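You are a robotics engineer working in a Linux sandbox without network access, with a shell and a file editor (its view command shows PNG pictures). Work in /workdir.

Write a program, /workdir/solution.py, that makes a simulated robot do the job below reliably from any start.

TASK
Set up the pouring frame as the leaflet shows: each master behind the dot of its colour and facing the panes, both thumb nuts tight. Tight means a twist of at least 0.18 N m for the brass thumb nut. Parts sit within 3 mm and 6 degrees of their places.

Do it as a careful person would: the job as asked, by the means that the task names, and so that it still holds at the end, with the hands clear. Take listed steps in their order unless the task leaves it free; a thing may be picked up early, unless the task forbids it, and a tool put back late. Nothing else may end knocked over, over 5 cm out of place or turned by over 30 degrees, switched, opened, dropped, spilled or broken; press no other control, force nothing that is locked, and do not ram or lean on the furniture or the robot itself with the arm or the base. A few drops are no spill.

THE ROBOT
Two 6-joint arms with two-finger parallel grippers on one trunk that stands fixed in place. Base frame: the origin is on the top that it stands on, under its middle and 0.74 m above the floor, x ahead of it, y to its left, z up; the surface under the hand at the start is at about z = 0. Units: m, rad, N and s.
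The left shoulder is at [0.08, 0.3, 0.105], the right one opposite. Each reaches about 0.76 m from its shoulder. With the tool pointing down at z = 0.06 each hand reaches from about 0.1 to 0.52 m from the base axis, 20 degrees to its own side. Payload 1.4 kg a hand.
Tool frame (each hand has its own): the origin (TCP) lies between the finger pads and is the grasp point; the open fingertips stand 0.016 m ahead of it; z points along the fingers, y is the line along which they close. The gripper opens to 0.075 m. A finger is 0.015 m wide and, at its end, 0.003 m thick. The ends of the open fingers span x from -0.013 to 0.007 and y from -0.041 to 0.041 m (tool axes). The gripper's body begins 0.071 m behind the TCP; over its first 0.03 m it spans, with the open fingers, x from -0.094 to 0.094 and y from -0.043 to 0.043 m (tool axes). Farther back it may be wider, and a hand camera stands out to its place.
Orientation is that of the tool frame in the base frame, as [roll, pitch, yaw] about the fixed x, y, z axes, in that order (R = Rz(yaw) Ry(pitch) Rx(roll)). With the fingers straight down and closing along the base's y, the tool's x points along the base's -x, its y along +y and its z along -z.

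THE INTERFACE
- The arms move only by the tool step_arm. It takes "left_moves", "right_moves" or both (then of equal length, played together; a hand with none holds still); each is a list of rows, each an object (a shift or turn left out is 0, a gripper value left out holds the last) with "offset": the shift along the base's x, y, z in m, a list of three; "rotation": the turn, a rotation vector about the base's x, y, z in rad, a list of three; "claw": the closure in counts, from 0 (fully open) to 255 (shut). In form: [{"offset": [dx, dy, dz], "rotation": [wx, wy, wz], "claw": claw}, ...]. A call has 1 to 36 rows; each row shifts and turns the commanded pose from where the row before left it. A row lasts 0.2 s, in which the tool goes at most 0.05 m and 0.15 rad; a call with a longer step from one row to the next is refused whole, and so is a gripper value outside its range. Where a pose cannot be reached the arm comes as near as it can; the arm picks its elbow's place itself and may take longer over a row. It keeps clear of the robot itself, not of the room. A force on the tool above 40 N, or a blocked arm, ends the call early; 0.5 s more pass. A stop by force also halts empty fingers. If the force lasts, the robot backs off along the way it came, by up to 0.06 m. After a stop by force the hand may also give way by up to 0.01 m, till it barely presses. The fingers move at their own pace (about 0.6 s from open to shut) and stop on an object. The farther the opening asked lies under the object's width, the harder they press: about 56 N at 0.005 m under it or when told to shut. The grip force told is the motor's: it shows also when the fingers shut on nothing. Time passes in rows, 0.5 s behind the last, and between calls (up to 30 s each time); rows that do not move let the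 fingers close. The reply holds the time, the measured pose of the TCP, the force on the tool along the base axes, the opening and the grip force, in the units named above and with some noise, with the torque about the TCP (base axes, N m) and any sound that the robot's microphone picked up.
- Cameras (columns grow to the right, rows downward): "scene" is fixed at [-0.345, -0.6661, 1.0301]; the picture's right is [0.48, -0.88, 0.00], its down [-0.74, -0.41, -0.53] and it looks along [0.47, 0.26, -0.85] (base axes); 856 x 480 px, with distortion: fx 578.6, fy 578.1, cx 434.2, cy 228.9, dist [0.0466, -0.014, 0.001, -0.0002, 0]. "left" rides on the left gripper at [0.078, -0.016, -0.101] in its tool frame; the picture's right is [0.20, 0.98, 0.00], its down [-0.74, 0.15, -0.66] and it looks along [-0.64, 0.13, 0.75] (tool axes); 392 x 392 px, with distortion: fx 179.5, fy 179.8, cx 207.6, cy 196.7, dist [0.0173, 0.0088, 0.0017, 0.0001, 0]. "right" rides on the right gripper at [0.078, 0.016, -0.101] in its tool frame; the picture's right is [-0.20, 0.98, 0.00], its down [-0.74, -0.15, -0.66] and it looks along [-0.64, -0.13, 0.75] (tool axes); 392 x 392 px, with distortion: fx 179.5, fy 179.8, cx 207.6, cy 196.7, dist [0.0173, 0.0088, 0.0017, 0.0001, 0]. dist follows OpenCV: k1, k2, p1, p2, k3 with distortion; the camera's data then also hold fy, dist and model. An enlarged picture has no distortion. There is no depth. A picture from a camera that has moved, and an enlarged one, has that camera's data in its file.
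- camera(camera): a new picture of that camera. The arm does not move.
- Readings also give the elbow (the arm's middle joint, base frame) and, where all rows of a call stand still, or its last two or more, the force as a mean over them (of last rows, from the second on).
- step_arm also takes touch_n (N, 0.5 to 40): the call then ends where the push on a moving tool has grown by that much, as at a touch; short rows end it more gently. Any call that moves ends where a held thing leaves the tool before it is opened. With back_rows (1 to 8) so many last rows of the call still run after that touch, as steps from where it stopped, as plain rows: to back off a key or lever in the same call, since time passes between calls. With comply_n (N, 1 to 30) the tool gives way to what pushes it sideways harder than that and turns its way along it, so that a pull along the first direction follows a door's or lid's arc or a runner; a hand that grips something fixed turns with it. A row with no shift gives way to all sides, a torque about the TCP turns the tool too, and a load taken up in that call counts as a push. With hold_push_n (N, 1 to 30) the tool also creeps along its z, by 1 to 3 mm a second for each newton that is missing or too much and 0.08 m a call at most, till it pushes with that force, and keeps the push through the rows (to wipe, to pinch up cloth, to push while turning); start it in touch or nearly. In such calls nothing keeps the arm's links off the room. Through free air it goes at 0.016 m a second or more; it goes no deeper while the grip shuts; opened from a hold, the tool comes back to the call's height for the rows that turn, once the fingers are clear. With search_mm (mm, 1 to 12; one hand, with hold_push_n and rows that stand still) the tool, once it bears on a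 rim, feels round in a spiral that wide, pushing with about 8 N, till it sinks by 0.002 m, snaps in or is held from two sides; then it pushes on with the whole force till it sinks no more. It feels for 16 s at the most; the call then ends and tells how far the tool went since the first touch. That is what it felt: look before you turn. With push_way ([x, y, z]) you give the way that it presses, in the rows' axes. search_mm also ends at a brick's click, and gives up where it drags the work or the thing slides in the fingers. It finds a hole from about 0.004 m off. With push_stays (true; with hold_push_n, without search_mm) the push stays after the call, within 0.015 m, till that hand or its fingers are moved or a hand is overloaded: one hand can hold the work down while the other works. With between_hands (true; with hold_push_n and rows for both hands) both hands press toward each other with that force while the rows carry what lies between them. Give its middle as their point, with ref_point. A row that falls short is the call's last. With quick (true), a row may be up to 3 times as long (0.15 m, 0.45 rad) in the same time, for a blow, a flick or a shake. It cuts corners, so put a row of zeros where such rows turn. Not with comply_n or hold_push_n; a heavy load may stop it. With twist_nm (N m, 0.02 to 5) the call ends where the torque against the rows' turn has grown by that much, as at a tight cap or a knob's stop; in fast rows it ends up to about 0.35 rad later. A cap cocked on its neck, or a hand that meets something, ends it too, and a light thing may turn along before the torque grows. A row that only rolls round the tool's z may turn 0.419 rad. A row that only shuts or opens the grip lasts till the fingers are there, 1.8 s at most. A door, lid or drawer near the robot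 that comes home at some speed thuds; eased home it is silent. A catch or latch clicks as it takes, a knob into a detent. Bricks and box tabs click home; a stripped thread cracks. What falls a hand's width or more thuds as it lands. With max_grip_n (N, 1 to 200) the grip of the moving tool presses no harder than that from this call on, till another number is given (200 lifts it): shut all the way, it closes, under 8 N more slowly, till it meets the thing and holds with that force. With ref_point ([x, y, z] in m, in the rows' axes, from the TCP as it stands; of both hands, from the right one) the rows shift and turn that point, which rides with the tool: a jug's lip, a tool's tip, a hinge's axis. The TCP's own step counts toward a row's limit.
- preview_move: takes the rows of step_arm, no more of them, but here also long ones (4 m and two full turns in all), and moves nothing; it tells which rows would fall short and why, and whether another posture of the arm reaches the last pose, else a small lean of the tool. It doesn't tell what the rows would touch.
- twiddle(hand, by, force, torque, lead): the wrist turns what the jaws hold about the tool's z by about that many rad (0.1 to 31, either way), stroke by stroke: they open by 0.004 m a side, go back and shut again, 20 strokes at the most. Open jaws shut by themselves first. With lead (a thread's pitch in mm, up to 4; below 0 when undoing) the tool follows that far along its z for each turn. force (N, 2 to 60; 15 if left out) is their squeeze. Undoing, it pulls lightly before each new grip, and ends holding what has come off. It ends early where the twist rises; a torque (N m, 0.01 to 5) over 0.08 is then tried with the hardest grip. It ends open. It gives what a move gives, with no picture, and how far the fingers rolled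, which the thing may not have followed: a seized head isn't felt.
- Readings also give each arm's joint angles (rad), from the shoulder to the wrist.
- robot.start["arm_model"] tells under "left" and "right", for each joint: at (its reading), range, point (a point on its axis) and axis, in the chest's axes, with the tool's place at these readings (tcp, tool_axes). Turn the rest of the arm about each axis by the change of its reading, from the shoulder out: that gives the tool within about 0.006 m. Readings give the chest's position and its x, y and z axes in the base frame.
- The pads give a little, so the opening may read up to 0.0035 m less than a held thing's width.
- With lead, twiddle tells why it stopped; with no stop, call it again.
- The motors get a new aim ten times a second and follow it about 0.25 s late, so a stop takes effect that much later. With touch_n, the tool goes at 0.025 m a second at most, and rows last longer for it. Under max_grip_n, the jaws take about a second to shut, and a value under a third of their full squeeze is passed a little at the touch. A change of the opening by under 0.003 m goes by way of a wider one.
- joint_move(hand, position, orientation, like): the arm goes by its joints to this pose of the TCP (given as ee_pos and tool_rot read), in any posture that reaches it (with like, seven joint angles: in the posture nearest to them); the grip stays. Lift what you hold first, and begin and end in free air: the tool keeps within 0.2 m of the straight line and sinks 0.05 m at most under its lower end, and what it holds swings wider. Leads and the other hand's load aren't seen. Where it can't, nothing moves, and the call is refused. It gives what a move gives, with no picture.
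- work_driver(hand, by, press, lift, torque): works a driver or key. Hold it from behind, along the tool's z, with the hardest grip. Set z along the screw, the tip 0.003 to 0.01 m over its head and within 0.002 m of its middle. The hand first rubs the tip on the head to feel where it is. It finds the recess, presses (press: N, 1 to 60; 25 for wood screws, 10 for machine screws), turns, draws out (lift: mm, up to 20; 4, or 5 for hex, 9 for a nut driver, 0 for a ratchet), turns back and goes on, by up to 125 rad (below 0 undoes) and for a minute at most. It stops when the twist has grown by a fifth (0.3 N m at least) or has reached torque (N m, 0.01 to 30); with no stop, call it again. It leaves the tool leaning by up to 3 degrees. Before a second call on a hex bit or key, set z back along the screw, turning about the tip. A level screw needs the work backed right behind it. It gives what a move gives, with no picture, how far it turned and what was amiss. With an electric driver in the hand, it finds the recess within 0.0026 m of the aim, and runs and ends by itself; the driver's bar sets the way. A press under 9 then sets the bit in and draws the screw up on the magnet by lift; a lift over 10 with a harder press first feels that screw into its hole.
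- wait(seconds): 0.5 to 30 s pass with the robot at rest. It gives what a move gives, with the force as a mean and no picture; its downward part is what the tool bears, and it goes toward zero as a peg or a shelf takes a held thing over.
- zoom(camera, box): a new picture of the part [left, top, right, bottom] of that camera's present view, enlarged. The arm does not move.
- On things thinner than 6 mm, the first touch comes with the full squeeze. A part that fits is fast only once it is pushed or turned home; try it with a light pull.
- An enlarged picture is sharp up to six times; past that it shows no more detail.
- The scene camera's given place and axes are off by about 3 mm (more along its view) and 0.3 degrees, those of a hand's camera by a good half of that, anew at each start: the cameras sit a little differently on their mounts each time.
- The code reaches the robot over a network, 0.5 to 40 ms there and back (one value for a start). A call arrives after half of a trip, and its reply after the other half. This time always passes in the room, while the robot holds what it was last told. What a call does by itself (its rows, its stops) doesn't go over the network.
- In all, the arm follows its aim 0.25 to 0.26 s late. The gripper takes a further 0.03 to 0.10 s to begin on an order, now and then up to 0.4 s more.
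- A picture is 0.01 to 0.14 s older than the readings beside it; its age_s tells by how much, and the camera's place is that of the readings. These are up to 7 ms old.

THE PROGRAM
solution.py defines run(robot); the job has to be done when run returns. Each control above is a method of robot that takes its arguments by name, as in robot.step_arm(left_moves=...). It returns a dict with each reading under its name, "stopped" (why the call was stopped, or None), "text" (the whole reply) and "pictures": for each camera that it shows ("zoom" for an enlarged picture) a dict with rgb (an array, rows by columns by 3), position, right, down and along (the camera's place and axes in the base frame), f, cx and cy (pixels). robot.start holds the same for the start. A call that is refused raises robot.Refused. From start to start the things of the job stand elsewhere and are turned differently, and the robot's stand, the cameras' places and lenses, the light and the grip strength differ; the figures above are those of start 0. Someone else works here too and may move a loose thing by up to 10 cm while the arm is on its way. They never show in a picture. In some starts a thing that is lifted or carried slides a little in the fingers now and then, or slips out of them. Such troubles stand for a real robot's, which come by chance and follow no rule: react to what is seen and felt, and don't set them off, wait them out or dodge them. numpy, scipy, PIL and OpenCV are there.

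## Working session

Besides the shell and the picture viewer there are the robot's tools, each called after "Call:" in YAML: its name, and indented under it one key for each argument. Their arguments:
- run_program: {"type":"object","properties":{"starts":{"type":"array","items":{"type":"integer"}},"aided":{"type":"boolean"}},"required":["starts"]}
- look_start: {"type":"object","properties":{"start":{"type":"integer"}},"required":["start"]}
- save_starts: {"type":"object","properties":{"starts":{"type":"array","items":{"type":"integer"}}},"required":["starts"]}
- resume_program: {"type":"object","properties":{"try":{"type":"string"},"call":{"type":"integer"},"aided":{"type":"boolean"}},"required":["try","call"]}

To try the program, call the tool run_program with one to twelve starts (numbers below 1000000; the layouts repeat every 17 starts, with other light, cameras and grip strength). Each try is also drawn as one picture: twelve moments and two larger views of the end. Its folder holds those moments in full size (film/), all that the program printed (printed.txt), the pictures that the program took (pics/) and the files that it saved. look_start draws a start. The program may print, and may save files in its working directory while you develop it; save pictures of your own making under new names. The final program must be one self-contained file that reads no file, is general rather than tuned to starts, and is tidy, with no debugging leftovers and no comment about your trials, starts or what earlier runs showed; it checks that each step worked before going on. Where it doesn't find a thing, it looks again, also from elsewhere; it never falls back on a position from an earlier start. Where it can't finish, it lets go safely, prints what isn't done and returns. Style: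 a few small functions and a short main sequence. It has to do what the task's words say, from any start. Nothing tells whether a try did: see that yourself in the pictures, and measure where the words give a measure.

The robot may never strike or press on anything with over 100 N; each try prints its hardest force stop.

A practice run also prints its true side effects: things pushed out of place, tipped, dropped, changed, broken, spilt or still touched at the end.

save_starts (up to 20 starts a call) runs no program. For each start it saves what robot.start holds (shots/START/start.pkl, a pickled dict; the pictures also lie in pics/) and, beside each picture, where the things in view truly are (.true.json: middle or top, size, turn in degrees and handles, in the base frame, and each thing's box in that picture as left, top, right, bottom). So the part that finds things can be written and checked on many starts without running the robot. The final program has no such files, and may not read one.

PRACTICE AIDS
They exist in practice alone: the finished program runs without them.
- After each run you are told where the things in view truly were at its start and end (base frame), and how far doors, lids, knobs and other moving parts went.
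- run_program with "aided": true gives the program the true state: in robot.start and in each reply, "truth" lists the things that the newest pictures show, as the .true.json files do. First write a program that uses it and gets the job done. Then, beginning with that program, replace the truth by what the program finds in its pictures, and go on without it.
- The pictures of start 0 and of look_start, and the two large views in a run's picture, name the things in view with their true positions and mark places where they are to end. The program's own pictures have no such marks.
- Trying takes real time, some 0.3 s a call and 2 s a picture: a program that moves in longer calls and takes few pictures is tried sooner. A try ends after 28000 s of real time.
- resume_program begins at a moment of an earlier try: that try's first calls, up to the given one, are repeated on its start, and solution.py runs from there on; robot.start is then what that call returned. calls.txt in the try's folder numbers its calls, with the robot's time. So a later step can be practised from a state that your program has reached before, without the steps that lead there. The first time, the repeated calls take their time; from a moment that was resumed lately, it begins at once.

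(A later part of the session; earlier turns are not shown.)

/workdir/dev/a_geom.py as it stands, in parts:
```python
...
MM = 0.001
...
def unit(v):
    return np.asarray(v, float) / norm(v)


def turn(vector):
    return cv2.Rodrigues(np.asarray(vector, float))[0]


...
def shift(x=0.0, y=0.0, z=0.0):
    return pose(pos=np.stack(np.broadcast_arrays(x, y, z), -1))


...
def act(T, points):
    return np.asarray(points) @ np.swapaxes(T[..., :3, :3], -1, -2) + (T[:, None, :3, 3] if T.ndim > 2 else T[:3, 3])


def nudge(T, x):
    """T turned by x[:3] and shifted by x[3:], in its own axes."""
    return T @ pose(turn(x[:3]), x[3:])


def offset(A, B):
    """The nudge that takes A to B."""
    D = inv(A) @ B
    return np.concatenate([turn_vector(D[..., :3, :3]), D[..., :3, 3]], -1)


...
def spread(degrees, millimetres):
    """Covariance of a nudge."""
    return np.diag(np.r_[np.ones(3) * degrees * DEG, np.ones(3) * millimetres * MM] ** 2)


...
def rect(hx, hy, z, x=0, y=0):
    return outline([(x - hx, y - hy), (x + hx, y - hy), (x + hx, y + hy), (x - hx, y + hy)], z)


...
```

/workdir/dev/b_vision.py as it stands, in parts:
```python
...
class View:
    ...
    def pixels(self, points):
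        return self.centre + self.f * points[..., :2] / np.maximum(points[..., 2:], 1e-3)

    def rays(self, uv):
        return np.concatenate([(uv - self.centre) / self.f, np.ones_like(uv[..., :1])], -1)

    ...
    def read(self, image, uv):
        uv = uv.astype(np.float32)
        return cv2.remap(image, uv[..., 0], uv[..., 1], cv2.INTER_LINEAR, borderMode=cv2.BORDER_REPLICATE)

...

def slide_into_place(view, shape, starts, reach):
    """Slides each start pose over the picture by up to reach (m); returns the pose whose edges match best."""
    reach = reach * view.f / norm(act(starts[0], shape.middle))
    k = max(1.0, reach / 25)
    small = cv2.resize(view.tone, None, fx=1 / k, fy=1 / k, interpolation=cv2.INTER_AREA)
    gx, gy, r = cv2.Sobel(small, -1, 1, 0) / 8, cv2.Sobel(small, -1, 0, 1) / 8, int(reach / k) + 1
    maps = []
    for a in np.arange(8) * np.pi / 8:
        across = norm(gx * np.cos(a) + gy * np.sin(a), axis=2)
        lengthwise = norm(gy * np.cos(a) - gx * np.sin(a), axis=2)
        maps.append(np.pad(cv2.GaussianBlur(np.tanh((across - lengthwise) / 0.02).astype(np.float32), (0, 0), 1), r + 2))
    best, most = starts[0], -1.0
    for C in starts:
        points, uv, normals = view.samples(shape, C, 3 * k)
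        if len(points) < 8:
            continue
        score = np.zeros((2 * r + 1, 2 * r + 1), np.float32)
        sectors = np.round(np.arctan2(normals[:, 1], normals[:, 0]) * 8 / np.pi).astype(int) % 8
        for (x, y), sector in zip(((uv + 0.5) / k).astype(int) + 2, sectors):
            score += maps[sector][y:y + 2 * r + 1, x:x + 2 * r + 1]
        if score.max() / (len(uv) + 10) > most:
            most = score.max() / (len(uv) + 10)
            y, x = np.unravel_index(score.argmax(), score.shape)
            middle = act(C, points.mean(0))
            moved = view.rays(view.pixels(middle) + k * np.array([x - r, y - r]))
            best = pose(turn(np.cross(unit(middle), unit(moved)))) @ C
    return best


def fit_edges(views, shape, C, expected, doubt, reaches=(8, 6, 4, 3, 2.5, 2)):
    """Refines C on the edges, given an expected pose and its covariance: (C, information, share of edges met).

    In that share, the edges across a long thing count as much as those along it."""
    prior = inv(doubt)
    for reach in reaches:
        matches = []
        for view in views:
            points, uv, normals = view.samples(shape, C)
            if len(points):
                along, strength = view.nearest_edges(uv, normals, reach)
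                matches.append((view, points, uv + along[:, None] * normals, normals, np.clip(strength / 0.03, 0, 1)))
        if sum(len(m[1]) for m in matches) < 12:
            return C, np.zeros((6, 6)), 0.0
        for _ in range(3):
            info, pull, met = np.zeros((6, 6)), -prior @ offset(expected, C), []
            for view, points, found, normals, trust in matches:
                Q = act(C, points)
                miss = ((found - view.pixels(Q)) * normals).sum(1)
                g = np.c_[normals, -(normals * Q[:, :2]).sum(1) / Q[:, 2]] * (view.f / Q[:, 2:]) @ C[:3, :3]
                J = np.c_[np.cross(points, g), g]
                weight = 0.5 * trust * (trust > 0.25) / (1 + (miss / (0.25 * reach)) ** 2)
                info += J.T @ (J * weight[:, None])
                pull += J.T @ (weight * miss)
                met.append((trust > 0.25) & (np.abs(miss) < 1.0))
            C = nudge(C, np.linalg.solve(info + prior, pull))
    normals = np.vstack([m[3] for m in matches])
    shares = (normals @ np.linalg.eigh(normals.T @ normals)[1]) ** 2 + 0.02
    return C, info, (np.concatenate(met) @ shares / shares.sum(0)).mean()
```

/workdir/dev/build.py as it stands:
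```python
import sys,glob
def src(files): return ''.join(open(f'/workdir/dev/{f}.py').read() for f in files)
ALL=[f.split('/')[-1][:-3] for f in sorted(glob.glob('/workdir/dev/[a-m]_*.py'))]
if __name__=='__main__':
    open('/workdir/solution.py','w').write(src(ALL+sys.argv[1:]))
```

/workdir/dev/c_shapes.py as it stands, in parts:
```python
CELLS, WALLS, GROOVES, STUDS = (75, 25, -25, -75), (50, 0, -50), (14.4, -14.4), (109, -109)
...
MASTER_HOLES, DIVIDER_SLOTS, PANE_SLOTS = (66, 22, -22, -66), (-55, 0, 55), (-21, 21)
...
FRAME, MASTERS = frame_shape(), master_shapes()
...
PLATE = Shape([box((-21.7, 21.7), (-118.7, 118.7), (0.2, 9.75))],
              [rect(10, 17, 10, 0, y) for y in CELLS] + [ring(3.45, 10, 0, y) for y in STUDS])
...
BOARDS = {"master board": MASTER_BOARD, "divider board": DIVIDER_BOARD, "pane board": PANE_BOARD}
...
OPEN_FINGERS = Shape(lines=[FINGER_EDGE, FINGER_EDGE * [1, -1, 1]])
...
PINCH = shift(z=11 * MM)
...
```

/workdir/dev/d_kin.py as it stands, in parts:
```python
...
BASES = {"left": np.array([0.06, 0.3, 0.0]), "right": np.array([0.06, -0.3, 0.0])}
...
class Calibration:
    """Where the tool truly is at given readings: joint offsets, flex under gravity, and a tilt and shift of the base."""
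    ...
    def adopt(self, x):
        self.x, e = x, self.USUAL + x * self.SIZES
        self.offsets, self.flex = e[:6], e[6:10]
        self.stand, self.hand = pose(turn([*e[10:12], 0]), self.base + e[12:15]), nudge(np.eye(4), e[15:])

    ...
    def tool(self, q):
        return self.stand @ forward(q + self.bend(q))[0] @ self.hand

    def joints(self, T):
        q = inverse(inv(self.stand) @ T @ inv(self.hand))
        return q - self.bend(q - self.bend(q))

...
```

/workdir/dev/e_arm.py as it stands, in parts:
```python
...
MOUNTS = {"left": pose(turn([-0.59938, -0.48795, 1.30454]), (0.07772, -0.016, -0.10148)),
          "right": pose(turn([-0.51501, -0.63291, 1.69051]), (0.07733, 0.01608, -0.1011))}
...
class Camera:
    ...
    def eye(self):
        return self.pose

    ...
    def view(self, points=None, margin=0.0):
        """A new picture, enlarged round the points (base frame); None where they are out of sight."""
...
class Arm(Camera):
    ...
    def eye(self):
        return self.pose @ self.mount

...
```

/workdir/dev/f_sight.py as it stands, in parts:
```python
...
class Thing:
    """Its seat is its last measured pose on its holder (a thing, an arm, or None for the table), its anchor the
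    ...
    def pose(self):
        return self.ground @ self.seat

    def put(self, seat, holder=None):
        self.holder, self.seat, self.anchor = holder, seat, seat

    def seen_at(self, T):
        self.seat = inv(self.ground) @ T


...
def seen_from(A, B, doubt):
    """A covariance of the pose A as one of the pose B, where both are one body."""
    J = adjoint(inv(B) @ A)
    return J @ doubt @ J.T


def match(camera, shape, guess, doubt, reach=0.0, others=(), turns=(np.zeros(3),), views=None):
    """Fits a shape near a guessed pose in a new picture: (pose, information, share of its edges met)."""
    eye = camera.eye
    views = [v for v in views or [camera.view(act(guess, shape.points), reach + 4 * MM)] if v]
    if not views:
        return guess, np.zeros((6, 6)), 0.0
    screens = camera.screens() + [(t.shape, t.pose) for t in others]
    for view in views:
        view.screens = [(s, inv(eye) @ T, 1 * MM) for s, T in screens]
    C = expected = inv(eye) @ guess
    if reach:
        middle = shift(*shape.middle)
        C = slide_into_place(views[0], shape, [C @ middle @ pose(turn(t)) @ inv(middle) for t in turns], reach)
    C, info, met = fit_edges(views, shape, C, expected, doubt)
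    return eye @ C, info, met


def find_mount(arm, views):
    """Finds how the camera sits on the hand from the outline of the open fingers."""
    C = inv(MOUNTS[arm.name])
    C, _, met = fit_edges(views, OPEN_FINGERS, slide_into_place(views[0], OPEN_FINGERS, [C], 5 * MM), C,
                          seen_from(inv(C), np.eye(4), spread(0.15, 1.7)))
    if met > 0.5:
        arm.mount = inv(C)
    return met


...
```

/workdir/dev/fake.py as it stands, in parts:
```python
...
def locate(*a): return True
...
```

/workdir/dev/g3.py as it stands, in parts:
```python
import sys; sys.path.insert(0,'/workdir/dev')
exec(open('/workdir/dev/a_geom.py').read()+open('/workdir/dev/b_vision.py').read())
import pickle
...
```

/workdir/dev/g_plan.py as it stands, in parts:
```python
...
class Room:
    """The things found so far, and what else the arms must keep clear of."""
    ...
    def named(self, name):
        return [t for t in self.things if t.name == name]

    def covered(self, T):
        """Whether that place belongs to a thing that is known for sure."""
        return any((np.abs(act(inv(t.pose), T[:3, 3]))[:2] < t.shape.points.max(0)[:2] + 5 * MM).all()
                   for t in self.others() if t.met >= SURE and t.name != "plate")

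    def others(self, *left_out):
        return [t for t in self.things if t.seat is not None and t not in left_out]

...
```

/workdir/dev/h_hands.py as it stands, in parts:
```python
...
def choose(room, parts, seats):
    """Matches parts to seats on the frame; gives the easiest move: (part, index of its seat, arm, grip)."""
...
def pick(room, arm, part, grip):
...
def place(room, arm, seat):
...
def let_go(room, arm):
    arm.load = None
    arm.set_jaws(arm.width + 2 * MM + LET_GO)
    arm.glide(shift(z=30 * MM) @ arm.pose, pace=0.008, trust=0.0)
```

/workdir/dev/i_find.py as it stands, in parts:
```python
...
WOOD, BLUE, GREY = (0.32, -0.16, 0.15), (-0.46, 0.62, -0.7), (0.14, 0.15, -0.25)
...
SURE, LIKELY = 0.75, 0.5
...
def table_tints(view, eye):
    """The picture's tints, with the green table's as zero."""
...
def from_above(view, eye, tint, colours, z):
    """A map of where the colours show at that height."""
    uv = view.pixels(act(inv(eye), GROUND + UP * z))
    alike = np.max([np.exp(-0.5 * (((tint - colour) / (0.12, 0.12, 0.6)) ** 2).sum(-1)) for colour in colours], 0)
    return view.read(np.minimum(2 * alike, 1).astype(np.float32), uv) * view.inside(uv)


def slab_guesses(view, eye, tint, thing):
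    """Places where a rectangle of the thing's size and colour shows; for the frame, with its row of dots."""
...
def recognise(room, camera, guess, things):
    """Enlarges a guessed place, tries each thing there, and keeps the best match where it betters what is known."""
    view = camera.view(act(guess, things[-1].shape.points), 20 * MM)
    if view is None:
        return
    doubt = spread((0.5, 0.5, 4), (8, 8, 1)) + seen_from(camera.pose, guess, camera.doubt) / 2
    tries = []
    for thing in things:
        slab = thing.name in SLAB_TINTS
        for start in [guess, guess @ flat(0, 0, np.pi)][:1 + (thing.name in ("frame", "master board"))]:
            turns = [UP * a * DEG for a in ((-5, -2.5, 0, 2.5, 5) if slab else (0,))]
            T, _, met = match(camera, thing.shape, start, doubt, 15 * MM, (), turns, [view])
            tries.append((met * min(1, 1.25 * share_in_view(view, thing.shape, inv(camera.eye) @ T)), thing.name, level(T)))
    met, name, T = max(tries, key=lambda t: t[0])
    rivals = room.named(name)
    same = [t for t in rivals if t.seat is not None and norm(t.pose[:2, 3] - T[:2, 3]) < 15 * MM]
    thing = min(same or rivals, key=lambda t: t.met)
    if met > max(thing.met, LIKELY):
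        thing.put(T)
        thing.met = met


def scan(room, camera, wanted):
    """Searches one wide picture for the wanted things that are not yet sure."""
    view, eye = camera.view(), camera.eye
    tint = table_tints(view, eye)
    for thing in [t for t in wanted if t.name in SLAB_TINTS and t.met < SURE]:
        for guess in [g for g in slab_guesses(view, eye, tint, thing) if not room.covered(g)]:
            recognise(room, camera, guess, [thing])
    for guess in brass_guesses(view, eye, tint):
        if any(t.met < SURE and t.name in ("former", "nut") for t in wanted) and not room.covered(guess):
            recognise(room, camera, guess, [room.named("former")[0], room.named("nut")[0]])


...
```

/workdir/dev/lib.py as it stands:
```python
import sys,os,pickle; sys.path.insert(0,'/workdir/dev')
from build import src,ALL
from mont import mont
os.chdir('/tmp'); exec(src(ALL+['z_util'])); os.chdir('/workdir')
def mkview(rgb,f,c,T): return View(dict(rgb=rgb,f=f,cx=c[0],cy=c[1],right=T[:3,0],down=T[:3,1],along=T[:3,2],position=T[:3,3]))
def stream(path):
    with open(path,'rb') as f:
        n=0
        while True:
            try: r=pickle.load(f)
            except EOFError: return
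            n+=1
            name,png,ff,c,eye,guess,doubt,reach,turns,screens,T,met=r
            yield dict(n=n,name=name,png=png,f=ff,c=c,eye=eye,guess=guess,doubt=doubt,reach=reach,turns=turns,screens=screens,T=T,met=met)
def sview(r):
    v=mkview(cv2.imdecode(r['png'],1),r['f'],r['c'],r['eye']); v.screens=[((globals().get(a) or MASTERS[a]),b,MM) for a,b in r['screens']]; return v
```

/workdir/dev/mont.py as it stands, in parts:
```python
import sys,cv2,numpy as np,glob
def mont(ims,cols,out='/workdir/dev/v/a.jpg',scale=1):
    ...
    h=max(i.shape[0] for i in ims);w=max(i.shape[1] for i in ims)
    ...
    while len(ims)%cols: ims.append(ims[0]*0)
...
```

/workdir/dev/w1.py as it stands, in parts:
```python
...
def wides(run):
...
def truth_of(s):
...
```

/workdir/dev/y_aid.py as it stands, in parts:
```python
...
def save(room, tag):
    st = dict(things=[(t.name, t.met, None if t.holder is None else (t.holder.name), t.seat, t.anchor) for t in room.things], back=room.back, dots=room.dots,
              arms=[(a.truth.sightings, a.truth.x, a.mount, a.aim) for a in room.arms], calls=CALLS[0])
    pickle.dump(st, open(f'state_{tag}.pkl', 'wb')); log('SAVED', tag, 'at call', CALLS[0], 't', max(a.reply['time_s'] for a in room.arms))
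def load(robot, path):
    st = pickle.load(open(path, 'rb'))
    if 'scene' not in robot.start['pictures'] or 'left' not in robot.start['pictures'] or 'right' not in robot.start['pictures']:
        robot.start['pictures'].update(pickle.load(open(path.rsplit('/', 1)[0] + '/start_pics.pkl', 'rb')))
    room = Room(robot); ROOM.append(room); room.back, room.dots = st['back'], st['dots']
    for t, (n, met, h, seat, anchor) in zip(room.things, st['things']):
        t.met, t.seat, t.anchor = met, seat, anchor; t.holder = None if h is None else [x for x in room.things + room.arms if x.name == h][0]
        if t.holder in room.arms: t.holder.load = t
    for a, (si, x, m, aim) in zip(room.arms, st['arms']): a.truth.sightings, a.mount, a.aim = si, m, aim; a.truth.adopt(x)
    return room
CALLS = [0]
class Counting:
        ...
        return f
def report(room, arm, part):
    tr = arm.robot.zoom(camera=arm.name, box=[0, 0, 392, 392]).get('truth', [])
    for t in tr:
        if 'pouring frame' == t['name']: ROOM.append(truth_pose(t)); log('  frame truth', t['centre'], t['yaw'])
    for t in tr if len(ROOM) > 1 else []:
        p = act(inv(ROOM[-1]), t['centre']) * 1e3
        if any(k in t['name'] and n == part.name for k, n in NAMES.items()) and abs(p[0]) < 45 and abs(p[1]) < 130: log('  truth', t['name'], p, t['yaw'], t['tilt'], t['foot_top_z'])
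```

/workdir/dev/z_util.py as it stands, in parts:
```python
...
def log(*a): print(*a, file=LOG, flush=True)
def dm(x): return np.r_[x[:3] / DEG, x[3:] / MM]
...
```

```bash
cd /workdir; grep -n "#74 \|#73 \|found" runs/013_start6/log.txt | cut -c1-120;  grep -n "DIVIDER" runs/013_start6/log.txt | sed -n '/#1[56]/p' | head -5| cut -c1-120; grep "left FRAME" runs/013_start6/log.txt | head -12 | cut -c1-120; python3 - <<'E'
exec(open('/workdir/dev/w1.py').read().split("if __name__")[0])
print([(t['name'],t['centre'],t['yaw']) for t in truth_of(6) if 'frame' in t['name'] or 'plate' in t['name']])
st=pickle.load(open('runs/013_start6/state_divider.pkl','rb')); s0=pickle.load(open('runs/013_start6/state_survey.pkl','rb'))
for r in stream('runs/013_start6/matches.pkl'):
    if r['n']==74: eye=r['eye']; break
c=Calibration(BASES['left']); c.adopt(s0['arms'][0][1]); q=c.joints(eye@inv(s0['arms'][0][2])); print('q',q, 'eye',eye[:3,3]); T0=c.tool(q); print(np.array([x[0] for x in s0['arms'][0][0]]))
c.adopt(st['arms'][0][1]); print(dm(offset(T0,c.tool(q))))
E
```

```text
75:   #73 right DIVIDER_BOARD met 0.20 [ 0.05  0.02 -2.24 -5.74 -0.67 -0.7 ] sd [1.81 0.6  1.75]
76:   #74 left DIVIDER_BOARD met 0.96 [ -0.     0.38   1.27 -19.5   -0.87  -0.13] sd [0.15 0.16 0.98]
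79:  found frame 1.00 [303.55  97.63   0.16]
80:  found master board 0.88 [ 311.26 -193.16   -0.91]
81:  found divider board 0.80 [319.7 299.1   0. ]
82:  found pane board 1.00 [ 451.3  -206.88    0.  ]
83:  found former 0.97 [389.03  63.75   0.  ]
84:  found former 0.96 [ 142.66 -229.18    0.  ]
85:  found former 0.99 [204.36 -57.57   0.  ]
86:  found former 0.91 [ 118.1  -132.52    0.  ]
87:  found gold 0.00 [ 330.31 -125.51    4.38]
88:  found silver 0.00 [ 337.08 -213.25    4.04]
89:  found copper 0.00 [ 340.46 -257.12    3.87]
90:  found teal 0.00 [ 333.69 -169.38    4.21]
91:  found divider 0.00 [265.14 292.14   4.  ]
92:  found divider 0.00 [319.7 299.1   4. ]
93:  found divider 0.00 [374.26 306.06   4.  ]
94:  found pane 0.00 [ 430.45 -209.37    5.  ]
95:  found pane 0.00 [ 472.15 -204.39    5.  ]
96:  found plate 0.99 [440.31  82.8    0.  ]
97:  found nut 0.95 [ 339.64 -364.33    0.  ]
98:  found nut 0.90 [ 274.28 -320.92    0.  ]
321:   #156 left DIVIDER_BOARD met 0.99 [-0.34 -0.27 -0.03 -0.36 -0.5   1.57] sd [0.15 0.16 0.4 ]
322:   #157 left DIVIDER met 0.78 [ 0.04 -0.12  0.1  -0.54  0.32 -0.17] sd [0.15 0.67 0.45]
324:   #158 left DIVIDER_BOARD met 0.99 [-0.28 -0.29 -0.25 -0.78 -1.3   1.1 ] sd [0.16 0.18 0.39]
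325:   #159 left DIVIDER met 0.82 [-0.02 -0.06  0.09 -0.74  0.28 -0.14] sd [0.15 0.67 0.44]
329:   #160 left DIVIDER met 0.81 [ 0.16 -0.13 -0.1   0.11  1.02  1.38] sd [0.1  0.47 0.96]
   #18 left FRAME met 0.57 [-2.85  2.19 -0.21 -1.74  0.58 -0.78] sd [0.16 0.28 0.82]
   #19 left FRAME met 0.48 [ 2.83 -2.07 -0.2   1.76 -0.69 -0.91] sd [0.17 0.33 0.82]
   #20 left FRAME met 0.76 [-1.86 -0.73 -0.35  0.98 -1.36  5.66] sd [0.16 0.16 0.47]
   #21 left FRAME met 0.70 [ 1.73  1.78 -0.3  -1.11  1.14  6.19] sd [0.17 0.18 0.39]
   #22 left FRAME met 0.48 [ 2.43 -0.04  0.12 -0.67  0.53 -2.78] sd [0.19 0.35 0.77]
   #23 left FRAME met 0.42 [-2.33 -0.09  0.13  0.7  -0.44 -3.07] sd [0.19 0.39 0.78]
   #24 left FRAME met 0.78 [-1.63 -1.23 -0.75  0.92 -5.39  5.62] sd [0.16 0.17 0.45]
   #25 left FRAME met 0.94 [ -1.24  -1.19   0.51 -12.08  -8.28   7.91] sd [0.2  0.14 0.46]
   #26 left FRAME met 0.89 [-0.96 -0.61 -0.13  1.58  1.48  1.97] sd [0.16 0.12 0.31]
   #27 left FRAME met 0.82 [-0.32 -0.76  0.08  2.12 -1.79  2.06] sd [0.17 0.12 0.25]
   #28 left FRAME met 0.89 [ 0.15 -1.17 -0.23  2.84  1.87 -0.32] sd [0.12 0.2  0.43]
   #29 left FRAME met 0.92 [-0.11 -0.22 -0.08 -0.33 -0.57  0.23] sd [0.15 0.14 0.32]
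[('pouring frame', [0.312, 0.089, 0.056], -87.0), ('blue top plate', [0.447, 0.07, 0.005], -90.0)]
q [ 0.4   0.05  1.57  1.31  0.57 -1.76] eye [0.41 0.32 0.35]
[[-0.29  0.04  1.56  1.32  0.57 -1.77]
 [-0.29  0.04  1.56  1.32  0.57 -1.77]
 [-1.31 -0.5   2.19  0.74 -0.88  1.72]
 [-0.7   0.2   1.37  1.2  -0.14  1.8 ]
 [-0.93 -0.57  1.93  1.17 -0.34 -1.72]
 [-0.2  -0.55  2.12  0.75  0.4  -1.79]
 [-0.28  0.05  1.57  1.32  0.57 -1.77]]
[-0.27 -0.18  0.04 -0.21  0.34  1.64]
```

```bash
cd /workdir; python3 - <<'E'
def sub(f,a,b,n=1):
    s=open(f).read(); assert s.count(a)>=1,(f,a); open(f,'w').write(s.replace(a,b) if n==0 else s.replace(a,b,n))
f='dev/b_vision.py'
sub(f,'''def slide_into_place(view, shape, starts, reach):
    """Slides each start pose over the picture by up to reach (m); returns the pose whose edges match best."""''','''def pixel_rates(view, C, points, directions):
    """How fast each point's pixel moves in its direction as C is nudged."""
    Q = act(C, points)
    g = np.c_[directions, -(directions * Q[:, :2]).sum(1) / Q[:, 2]] * (view.f / Q[:, 2:]) @ C[:3, :3]
    return np.c_[np.cross(points, g), g]


def slide_into_place(view, shape, starts, reach, doubt):
    """Slides each start pose over the picture by up to reach (m); gives the likeliest pose for the best match."""''')
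sub(f,'''            middle = act(C, points.mean(0))
            moved = view.rays(view.pixels(middle) + k * np.array([x - r, y - r]))
            best = pose(turn(np.cross(unit(middle), unit(moved)))) @ C
''','''            best, middle = C, points.mean(0)
            goal = view.pixels(act(C, middle)) + k * np.array([x - r, y - r])
            for _ in range(3):
                J = pixel_rates(view, best, np.array([middle, middle]), np.eye(2))
                best = nudge(best, doubt @ J.T @ np.linalg.solve(J @ doubt @ J.T, goal - view.pixels(act(best, middle))))
''')
sub(f,'''                Q = act(C, points)
                miss = ((found - view.pixels(Q)) * normals).sum(1)
                g = np.c_[normals, -(normals * Q[:, :2]).sum(1) / Q[:, 2]] * (view.f / Q[:, 2:]) @ C[:3, :3]
                J = np.c_[np.cross(points, g), g]
''','''                miss = ((found - view.pixels(act(C, points))) * normals).sum(1)
                J = pixel_rates(view, C, points, normals)
''')
f='dev/f_sight.py'
sub(f,"for t in turns], reach)","for t in turns], reach, doubt)")
sub(f,'''    C = inv(MOUNTS[arm.name])
    C, _, met = fit_edges(views, OPEN_FINGERS, slide_into_place(views[0], OPEN_FINGERS, [C], 5 * MM), C,
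                          seen_from(inv(C), np.eye(4), spread(0.15, 1.7)))
''','''    C, doubt = inv(MOUNTS[arm.name]), seen_from(MOUNTS[arm.name], np.eye(4), spread(0.15, 1.7))
    C, _, met = fit_edges(views, OPEN_FINGERS, slide_into_place(views[0], OPEN_FINGERS, [C], 5 * MM, doubt), C, doubt)
''')
E
cat > dev/t1.py <<'E'
exec(open('/workdir/dev/lib.py').read())
import glob
def redo(r):
    v=sview(r); S=globals().get(r['name']) or MASTERS[r['name']]
    C=E_=inv(r['eye'])@r['guess']; mid=shift(*S.middle)
    if r['reach']: C=slide_into_place(v,S,[E_@mid@pose(turn(t))@inv(mid) for t in r['turns']],r['reach'],r['doubt'])
    C,info,met=fit_edges([v],S,C,E_,r['doubt']); return r['eye']@C,met,v,S
if __name__=='__main__':
  for p in sorted(glob.glob('runs/013_*/matches.pkl')):
    for r in stream(p):
        if r['reach'] and r['met']>.4:
            T,met,v,S=redo(r); d=dm(offset(r['T'],T))
            if abs(met-r['met'])>.1 and max(met,r['met'])>.62 or met>.7 and norm(d[3:])>1.5: print(p[5:16],r['n'],r['name'],'%.2f %.2f'%(r['met'],met),d)
E
time python3 dev/t1.py
```

```text
013_start10 6 FRAME 0.58 0.71 [ 0.3  -0.08 -0.12 -0.24  0.41 -0.87]
013_start10 30 DIVIDER_BOARD 0.75 0.62 [-0.1  -0.45 -0.08 -0.22  0.   -0.08]
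013_start10 31 DIVIDER_BOARD 0.78 0.64 [ 0.03  0.04 -0.    0.02  0.02 -0.06]
013_start10 83 PANE_BOARD 0.65 0.49 [ 0.02 -0.08 -0.05 -1.6   0.85  2.28]
013_start12 31 DIVIDER_BOARD 0.76 0.60 [-0.44 -0.02  0.    0.06 -0.23 -0.53]
013_start12 32 DIVIDER_BOARD 0.73 0.58 [-0.12  0.2  -0.06  0.04 -0.07 -0.16]
013_start12 124 FORMER 0.73 0.57 [-0.03  0.02 -0.75  0.01  0.35  0.01]
013_start6/ 51 DIVIDER_BOARD 0.68 0.55 [ 0.07 -0.12  0.06  0.   -0.04 -0.14]
013_start6/ 74 DIVIDER_BOARD 0.96 0.79 [ 0.2   1.29  0.   -0.02  0.02 -0.36]
013_start6/ 99 FRAME 0.75 0.74 [-0.86 -0.07 -0.13 -0.1  -1.39  1.26]
013_start6/ 167 DIVIDER_BOARD 1.00 0.84 [ 0.05 -0.05  0.02 -0.02  0.02  0.03]
013_start6/ 169 DIVIDER_BOARD 0.98 0.83 [-0.01 -0.02  0.01 -0.01 -0.01 -0.01]
013_start6/ 178 DIVIDER_BOARD 1.00 0.77 [ 0.06 -0.01  0.01 -0.01  0.02  0.02]
013_start6/ 180 DIVIDER_BOARD 1.00 0.78 [-0.01 -0.03 -0.    0.    0.    0.02]
013_start6/ 191 PANE_BOARD 1.00 0.91 [ 0.07  0.06 -0.02  1.1  -4.12  2.69]
013_start9/ 33 DIVIDER_BOARD 0.59 0.71 [ 0.18  0.28  0.08 -3.22  0.19 -0.57]
013_start9/ 50 DIVIDER_BOARD 0.96 0.81 [ 0.12  0.08  0.04 -0.01  0.17 -0.24]
013_start9/ 95 FRAME 0.77 0.75 [ 0.79 -0.02  0.09 -0.15  1.3   1.16]
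013_start9/ 169 DIVIDER_BOARD 1.00 0.84 [-0.01  0.   -0.    0.   -0.01  0.  ]
013_start9/ 171 DIVIDER_BOARD 0.99 0.83 [ 0.01 -0.   -0.01 -0.01  0.02 -0.01]
013_start9/ 180 DIVIDER_BOARD 0.99 0.77 [-0.05 -0.07  0.03  0.   -0.05 -0.1 ]
013_start9/ 182 DIVIDER_BOARD 1.00 0.78 [ 0.01  0.01 -0.    0.01  0.01  0.02]
013_start9/ 191 PANE_BOARD 1.00 0.86 [-0.14 -0.12  0.06 -0.02  0.53  0.21]
013_start9/ 193 PANE_BOARD 1.00 0.90 [-0.01 -0.08  0.05  0.95  6.06  4.59]
real	1m32.006s
user	1m31.129s
sys	0m0.863s
```

```bash
cd /workdir; cat >> dev/lib.py <<'E'
E
cat > dev/ed.py <<'E'
def sub(f,a,b):
    f='/workdir/dev/'+f+'.py'; s=open(f).read(); assert s.count(a)==1,(f,s.count(a),a); open(f,'w').write(s.replace(a,b))
E
python3 - <<'E'
import sys; sys.path.insert(0,'dev')
from ed import sub
sub('c_shapes',', [rect(2.75, 11.8, 83.8, x) for x in DIVIDER_SLOTS])',')')
sub('i_find','SURE, LIKELY = 0.75, 0.5','SURE, LIKELY = 0.8, 0.5')
sub('i_find','''    patch, yaws, scores''','''    table = from_above(view, eye, tint, [TABLE_TINT], 0)
    patch, yaws, scores''')
sub('i_find','''        if thing.name == "frame":
            spots''','''        scores[-1] *= cv2.filter2D(table, -1, rim / rim.sum()) > 0.35
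        if thing.name == "frame":
            spots''')
sub('i_find','[(0, 0, -0.2)]','[TABLE_TINT]')
sub('i_find','WOOD, BLUE, GREY = (0.32, -0.16, 0.15), (-0.46, 0.62, -0.7), (0.14, 0.15, -0.25)','TABLE_TINT, WOOD, BLUE, GREY = (0, 0, -0.2), (0.32, -0.16, 0.15), (-0.46, 0.62, -0.7), (0.14, 0.15, -0.25)')
E
cat > dev/w2.py <<'E'
exec(open('/workdir/dev/w1.py').read().split("if __name__")[0])
room=None
tot={}
for run,s in (('013_start10',10),('013_start12',12),('013_start6',6),('013_start9',9)):
    tr=truth_of(s); cen=lambda k:np.mean([t['centre'][:2] for t in tr if k in t['name']],0)
    true={'pane board':cen('clear pane'),'divider board':cen('aluminium divider'),'master board':cen('master'),'plate':cen('top plate'),'frame':cen('pouring frame')}
    for p,v in list(wides(run))[:9]:
        tint=table_tints(v,v.T); out=[]
        for n,S in dict(BOARDS,plate=PLATE,frame=FRAME).items():
            g=slab_guesses(v,v.T,tint,Thing(n,S)); d=[norm(x[:2,3]-true[n]) for x in g]
            out.append(n[:4]+':'+''.join('T' if e<.045 else 'f' for e in d).ljust(3))
        print(run,p[-13:-10],' '.join(out))
E
time python3 dev/w2.py
```

```text
013_start10 017 mast:Tf  divi:Tff pane:ff  plat:T   fram:TTf
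013_start10 044 mast:Tf  divi:fff pane:ff  plat:T   fram:   
013_start10 071 mast:ffT divi:fff pane:Tff plat:T   fram:fff
013_start10 094 mast:Tff divi:fff pane:fTf plat:    fram:ffT
013_start10 102 mast:fff divi:fff pane:fff plat:TT  fram:   
013_start10 111 mast:fff divi:fff pane:fff plat:    fram:   
013_start10 117 mast:fff divi:fff pane:fff plat:    fram:f  
013_start10 122 mast:fff divi:fff pane:fff plat:    fram:ff 
013_start10 130 mast:ff  divi:Tf  pane:ff  plat:T   fram:TT 
013_start12 018 mast:Tff divi:Tff pane:fff plat:T   fram:   
013_start12 043 mast:T   divi:fff pane:fff plat:T   fram:   
013_start12 074 mast:Tff divi:fff pane:Tff plat:T   fram:   
013_start12 090 mast:Tf  divi:fTf pane:fff plat:T   fram:fTf
013_start12 106 mast:fff divi:fff pane:Tff plat:    fram:   
013_start12 123 mast:Tff divi:fff pane:fff plat:    fram:   
013_start12 137 mast:fff divi:fff pane:fff plat:    fram:   
013_start12 154 mast:fff divi:fff pane:fff plat:    fram:f  
013_start12 161 mast:f   divi:T   pane:f   plat:T   fram:ffT
013_start6 011 mast:Tff divi:Tff pane:Tff plat:T   fram:Tff
013_start6 018 mast:Tf  divi:Tff pane:fff plat:T   fram:fTf
013_start6 045 mast:ffT divi:Tff pane:fff plat:f   fram:TTf
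013_start6 072 mast:Tff divi:fff pane:Tff plat:T   fram:fff
013_start6 090 mast:T   divi:f   pane:fff plat:T   fram:Tff
013_start6 094 mast:fTf divi:fff pane:Tff plat:    fram:   
013_start6 104 mast:Tff divi:fff pane:ffT plat:    fram:   
013_start6 109 mast:fff divi:fff pane:fff plat:    fram:   
013_start6 114 mast:fff divi:fff pane:fff plat:    fram:   
013_start9 019 mast:fff divi:Tff pane:fff plat:T   fram:   
013_start9 043 mast:fff divi:Tff pane:fff plat:fT  fram:Tff
013_start9 071 mast:fff divi:fff pane:Tff plat:T   fram:TfT
013_start9 091 mast:f   divi:Tf  pane:f   plat:    fram:   
013_start9 102 mast:Tff divi:fff pane:Tf  plat:    fram:   
013_start9 155 mast:fff divi:fTf pane:fff plat:f   fram:   
013_start9 170 mast:ff  divi:Tf  pane:ff  plat:f   fram:ff 
013_start9 172 mast:fff divi:Tff pane:fff plat:f   fram:   
013_start9 197 mast:    divi:    pane:    plat:T   fram:TTf
real	4m48.861s
user	4m41.887s
sys	0m1.854s
```

```bash
cd /workdir; python3 - <<'E'
import sys; sys.path.insert(0,'dev')
from ed import sub
sub('i_find','rim.sum()) > 0.35','rim.sum()) > 0.55')
sub('i_find','''    if met > max(thing.met, LIKELY):
        thing.put(T)
''','''    clashes = [t for t in room.others(thing) if name in BOARDS and t.name in BOARDS and norm((t.pose - T)[:2, 3]) < 0.055]
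    if met > max(thing.met, LIKELY, *(t.met for t in clashes)):
        for other in clashes:
            other.forget()
        thing.put(T)
''')
sub('f_sight','''    def seen_at(self, T):''','''    def forget(self):
        self.holder, self.seat, self.met = None, None, 0.0

    def seen_at(self, T):''')
sub('i_find','''for guess in [g for g in slab_guesses(view, eye, tint, thing) if not room.covered(g)]:''','''for guess in [g for g in slab_guesses(view, eye, tint, thing) if not room.covered(g, 0.9)]:''')
sub('g_plan','''    def covered(self, T):
        """Whether that place belongs to a thing that is known for sure."""''','''    def covered(self, T, sure):
        """Whether that place belongs to a thing that is known for sure."""''')
sub('g_plan','t.met >= SURE and','t.met >= sure and')
sub('i_find','not room.covered(guess):','not room.covered(guess, SURE):')
sub('y_aid','''def load(robot, path):
    st = pickle.load(open(path, 'rb'))
''','''def load(robot):
    import glob
    def far(p):
        st = pickle.load(open(p, 'rb'))
        return sum(norm(a[3][:3, 3] + BASES[n] - robot.start[n + '_ee_pos']) for a, n in zip(st['arms'], BASES)) + abs(st.get('t', robot.start['time_s']) - robot.start['time_s']) / 1000
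    path = min(glob.glob('/workdir/runs/*/state_*.pkl'), key=far); log('LOAD', path, far(path))
    st = pickle.load(open(path, 'rb')); CALLS[0] = st['calls']
''')
sub('y_aid','''    if 'scene' not in robot.start['pictures'] or 'left' not in robot.start['pictures'] or 'right' not in robot.start['pictures']:
        robot.start['pictures'].update(pickle.load(open(path.rsplit('/', 1)[0] + '/start_pics.pkl', 'rb')))
    room = Room(robot);''','''    robot.start['pictures'] = pickle.load(open(path.rsplit('/', 1)[0] + '/start_pics.pkl', 'rb'))
    room = Room(Counting(robot));''')
sub('y_aid',"calls=CALLS[0])","calls=CALLS[0], t=max(a.reply['time_s'] for a in room.arms))")
sub('y_aid','''def report(room, arm, part):
    tr = arm.robot.zoom(camera=arm.name, box=[0, 0, 392, 392]).get('truth', [])
    for t in tr:
''','''def report(room, arm, part):
    tr = arm.robot.zoom(camera=arm.name, box=[0, 0, 392, 392]).get('truth', [])
    if part.name in ('pane', 'plate', 'nut'):
        uv = room.scene.wide.pixels(act(inv(room.scene.eye) @ part.pose, part.shape.middle)).astype(int)
        tr = tr + arm.robot.zoom(camera='scene', box=[max(0, int(uv[0]) - 70), max(0, int(uv[1]) - 50), int(uv[0]) + 70, min(480, int(uv[1]) + 50)]).get('truth', [])
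        tr = list({(t['name'], *t['centre']): t for t in tr}.values())
    for t in tr:
''')
sub('y_aid',"; log('  frame truth', t['centre'], t['yaw'])","")
E
cat > dev/x4.py <<'E'

def run(robot):
    room = load(robot)
    steps = [('pane', [shift(x * MM, 0, .016) for x in GROOVES]), ('plate', [shift(z=.086)])]
    for name, seats in steps:
        parts = room.named(name)
        while parts and seats:
            part, j, arm, grip = choose(room, parts, seats)
            log('==', name, part.pose[:3, 3], j, arm.name, 'lean %.0f w %.0f' % (np.degrees(np.arccos(-grip[0][2, 2])), grip[1] * 1e3), act(grip[0], PINCH[:3, 3]) * 1e3, 't', arm.reply['time_s'])
            pick(room, arm, part, grip)
            try: place(room, arm, seats.pop(j))
            finally: report(room, arm, part)
            let_go(room, arm); parts.remove(part)
            locate(room, arm, part, 5 * MM); log('  seat', dm(offset(part.anchor, part.seat))); report(room, arm, part)
        save(room, name)
E
python3 dev/build.py z_util y_aid x4; cat dev/fake.py | head -60
```

```text
# offline check of planning only: perfect robot, no pictures
exec(open('/workdir/dev/lib.py').read())
import json,time,glob
NAMES={'sprue former':'former','band master':'gold','signet master':'silver','stone master':'copper','heart master':'teal','aluminium divider':'divider','clear pane':'pane','top plate':'plate','thumb nut':'nut'}
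class Fake:
    def __init__(s,start): s.start=start; s.r={k:v for k,v in start.items() if k!='pictures'}; s.r['stopped']=None; s.rows=0
    def step_arm(s,**k):
        for h in BASES:
            for row in k.get(h+'_moves',[]):
                s.rows+=1
                s.r[h+'_ee_pos']=np.array(s.r[h+'_ee_pos'])+row.get('offset',0)
                s.r[h+'_tool_rot']=(Rotation.from_rotvec(row.get('rotation',[0,0,0]))*Rotation.from_euler('xyz',s.r[h+'_tool_rot'])).as_euler('xyz')
                if 'claw' in row: s.r[h+'_gripper_width']=max(.075*(1-row['claw']/255),s.hold if row['claw']==255 else 0)
        return dict(s.r)
def sight(*a): return True
def locate(*a): return True
def locate_load(*a): return True
def lower(arm,goal): arm.glide(goal@inv(arm.load.seat)); return 0
_route=Room.route; OUT=[]
def route(self,arm,goal):
    names=['table','p0','p1','p2','baseL','baseR']+[t.name for t in self.others(arm.load) for _ in t.shape.boxes]+['own']
    try: path,pace=_route(self,arm,goal)
    except Trouble:
        g=self.gaps(arm,np.array([arm.q,goal]),arm.width,arm.load)[0]; OUT.append('FAIL%s%s'%([names[k] for k in g.argmin(1)],g.min(1)*1e3)); raise
    g,b=self.gaps(arm,path,arm.width,arm.load); i,k=np.unravel_index(g.argmin(),g.shape)
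    if g.min()<.008: OUT.append('[%s %.0f @%d/%d]'%(names[k],g.min()*1e3,i,len(path)))
    if b.max()>.01: OUT.append('[back %.0f]'%(b.max()*1e3))
    return path,pace
Room.route=route
def world(s):
    robot=Fake(pickle.load(open(f'shots/{s}/start.pkl','rb'))); room=Room(robot); tr={}
    for c in ('scene','left','right'):
        for t in json.load(open(f'shots/{s}/pics/000_{c}.true.json'))['things']: tr[(t['name'],*t['centre'])]=t
    for t in tr.values():
        if 'pouring frame'==t['name']: room.frame.put(truth_pose(t))
        for k,n in NAMES.items():
            if k in t['name'] and not t['tilt']: [p for p in room.named(n) if p.seat is None][0].put(truth_pose(t,0 if n=='divider' else 90))
    mid=lambda ps:flat(*np.mean([p.pose[:2,3] for p in ps],0),yaw_of(ps[0].pose))
    for b,ps,x in (('master board',[room.named(n)[0] for n in MASTERS],-.0242),('divider board',room.named('divider'),0),('pane board',room.named('pane'),0)):
        if all(p.seat is not None for p in ps): room.named(b)[0].put(mid(ps)@shift(x))
    room.back=max(act(t.pose,t.shape.points)[:,0].max() for t in room.others() if t.name in SLAB_TINTS)+.02
    for a in room.arms: a.follow(jpath(a.q,PARKED[a.name]))
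    return robot,room
if __name__=='__main__':
  for s in map(int,sys.argv[1:]):
    robot,room=world(s); t0=time.time(); out=OUT; out.clear()
    steps = [('former', [shift(0, y * MM, .009) for y in CELLS])] + [(n, [shift(0, y * MM, .022)]) for n, y in zip(('silver', 'gold', 'copper', 'teal'), CELLS)]
    steps += [('divider', [flat(0, y * MM, np.pi / 2, .006) for y in WALLS]), ('pane', [shift(x * MM, 0, .016) for x in GROOVES]), ('plate', [shift(z=.086)]),('nut',[shift(0,y*MM,.096) for y in STUDS])]
    for name,seats in steps:
        parts=[p for p in room.named(name) if p.seat is not None]; out.append(name[:3])
        while parts and seats:
            try:
                part,j,arm,grip=choose(room,parts,seats); robot.hold=grip[1]; seat=seats.pop(j); parts.remove(part)
            except Trouble as e: out.append('X(%s)'%e); break
            out.append('%s%d/%d'%(arm.name[0].upper(),np.degrees(np.arccos(-grip[0][2,2])),grip[1]*1e3))
            try: pick(room,arm,part,grip); place(room,arm,seat); let_go(room,arm)
            except Trouble as e:
                import traceback; out.append('X(%s @%s)'%(e,[f.name for f in traceback.extract_tb(e.__traceback__)][1:])); arm.load=None; part.put(seat,room.frame); arm.follow(jpath(arm.q,PARKED[arm.name]))
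    print(s,*out,'%.0fs %d rows'%(time.time()-t0,robot.rows),flush=True)
```

Call:
resume_program:
  try: "013_start9"
  call: 578
  aided: true

```text
start 9: the program crashed; ended at 760 s after 6 calls; force stops 0; side effects: none; picture: runs/014_start9/film.png
truly, at the start (base frame, m): pouring frame middle [0.354, -0.017, 0.056], turned -87.0 degrees; brass sprue former middle [0.271, -0.129, 0.011], turned -107.0 degrees; silver signet master middle [0.247, -0.337, 0.026], turned -77.0 degrees; brass sprue former middle [0.454, -0.124, 0.011], turned 8.0 degrees; gold band master middle [0.228, -0.251, 0.025], turned -77.0 degrees; brass sprue former middle [0.383, -0.523, 0.011], turned -169.0 degrees; copper stone master middle [0.256, -0.38, 0.029], turned -77.0 degrees; brass sprue former middle [0.211, -0.07, 0.011], turned -159.0 degrees; teal heart master middle [0.237, -0.294, 0.025], turned -77.0 degrees; aluminium divider middle [0.149, 0.131, 0.044], turned -32.0 degrees; aluminium divider middle [0.195, 0.102, 0.044], turned -32.0 degrees; aluminium divider middle [0.242, 0.073, 0.044], turned -32.0 degrees; clear pane middle [0.391, -0.322, 0.04], turned -80.0 degrees; clear pane middle [0.432, -0.315, 0.04], turned -80.0 degrees; blue top plate middle [0.47, 0.038, 0.005], turned -95.0 degrees; brass thumb nut middle [0.196, -0.462, 0.008], turned -117.0 degrees
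truly, at the end (base frame, m): pouring frame middle [0.354, -0.017, 0.056], turned -87.0 degrees; brass sprue former middle [0.35, 0.058, 0.02], turned 61.0 degrees; silver signet master middle [0.349, 0.057, 0.043], turned 94.0 degrees; brass sprue former middle [0.355, -0.041, 0.02], turned -62.0 degrees; gold band master middle [0.358, -0.009, 0.029], turned 122.0 degrees; brass sprue former middle [0.358, -0.092, 0.02], turned 75.0 degrees; copper stone master middle [0.356, -0.043, 0.046], turned -88.0 degrees; brass sprue former middle [0.352, 0.008, 0.02], turned -139.0 degrees; teal heart master middle [0.358, -0.092, 0.042], turned 93.0 degrees; aluminium divider middle [0.297, 0.03, 0.024], turned 91.0 degrees; aluminium divider middle [0.357, -0.067, 0.046], turned -88.0 degrees; aluminium divider middle [0.281, -0.03, 0.012], turned 3.0 degrees; clear pane middle [0.391, -0.322, 0.04], turned -80.0 degrees; clear pane middle [0.432, -0.315, 0.04], turned -80.0 degrees; blue top plate middle [0.47, 0.038, 0.005], turned -95.0 degrees; brass thumb nut middle [0.196, -0.462, 0.008], turned -117.0 degrees
Traceback (most recent call last):
  File "solution.py", line 1275, in run
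    pick(room, arm, part, grip)
    ~~~~^^^^^^^^^^^^^^^^^^^^^^^
  File "solution.py", line 900, in pick
    raise Trouble("it is not where it was seen")
<run_path>.Trouble: it is not where it was seen
```

```bash
cd /workdir; cat runs/014_start9/log.txt | cut -c1-200; tail -9 runs/014_start9/calls.txt; head -3 runs/014_start9/calls.txt; ls runs/014_start9/film
```

```text
LOAD /workdir/runs/013_start9/state_divider.pkl 0.003910458716104433
== pane [ 0.4  -0.32  0.01] 1 right lean 23 w 4 [ -0.   -75.    63.45] t 740.5
  set_jaws 18.0 -> 18.1 f=0
   #1 right PANE_BOARD met 0.95 [-0.09  0.27  0.17 -0.28  1.49 -0.66] sd [0.12 0.2  0.34]
   #2 right PANE met 0.41 [ 0.47 -1.25 -0.08  0.23 -0.48  0.07] sd [0.36 0.87 0.49]
576 739.6 s zoom
577 740.3 s zoom
578 740.5 s zoom
579 742.0 s step_arm
580 750.2 s step_arm
581 751.3 s step_arm
582 759.1 s step_arm
583 759.1 s zoom
584 759.9 s zoom
1 2.2 s step_arm
2 2.2 s zoom
3 7.3 s step_arm
00_0s.png
01_37s.png
02_76s.png
03_117s.png
04_157s.png
05_203s.png
06_246s.png
07_312s.png
08_400s.png
09_501s.png
10_624s.png
11_760s.png
```

View /workdir/runs/014_start9/film.png

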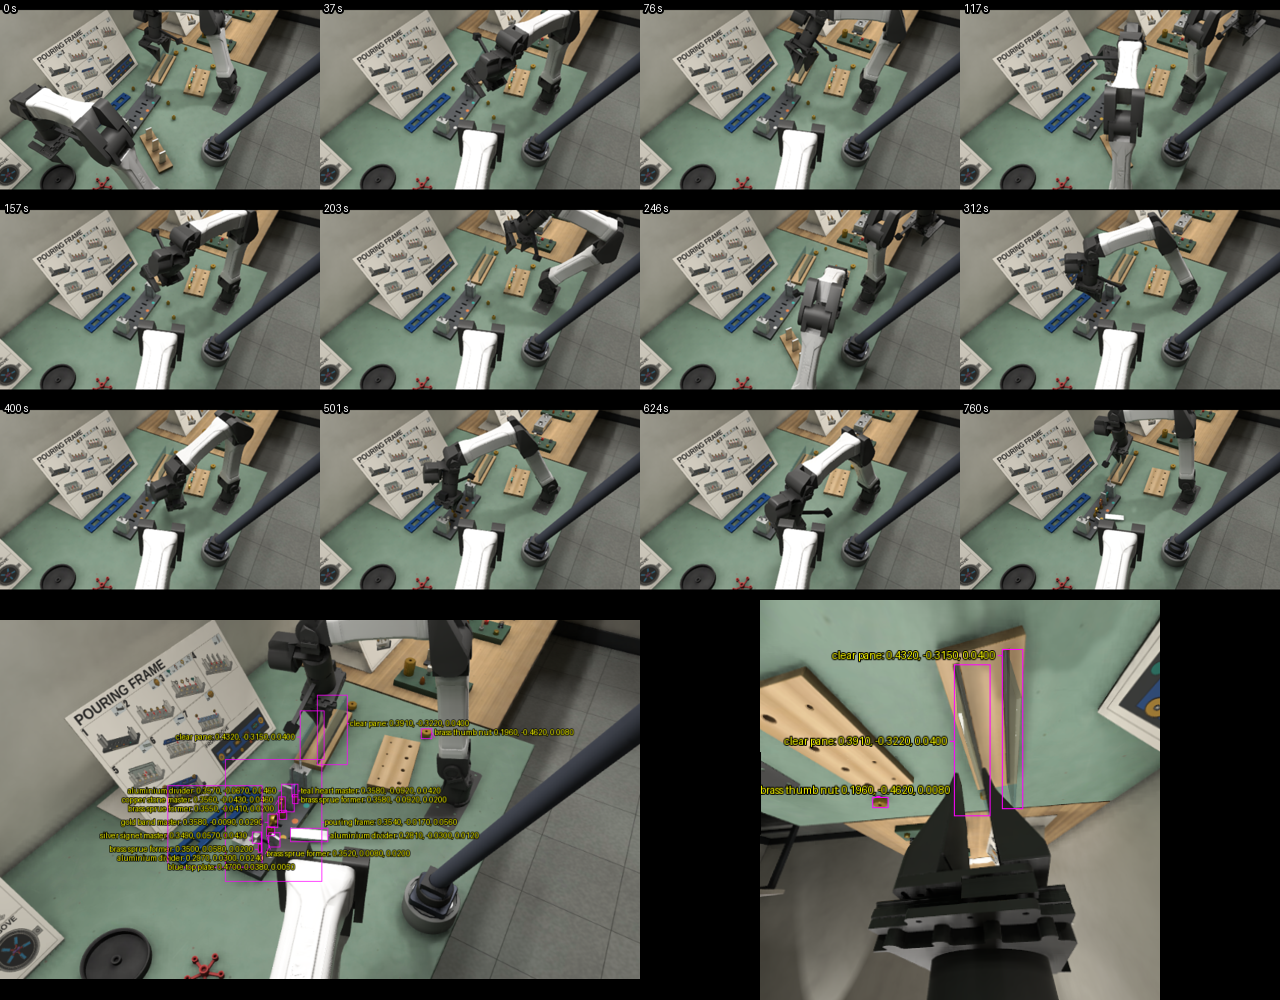

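```bash
cd /workdir; python3 - <<'E'
import cv2,numpy as np
a=[cv2.imread(f'runs/014_start9/m00{n}.jpg') for n in (1,2)]
cv2.imwrite('dev/v/a.jpg',cv2.resize(np.hstack(a),None,fx=2,fy=2,interpolation=cv2.INTER_CUBIC))
E
```

```text
(no output)
```

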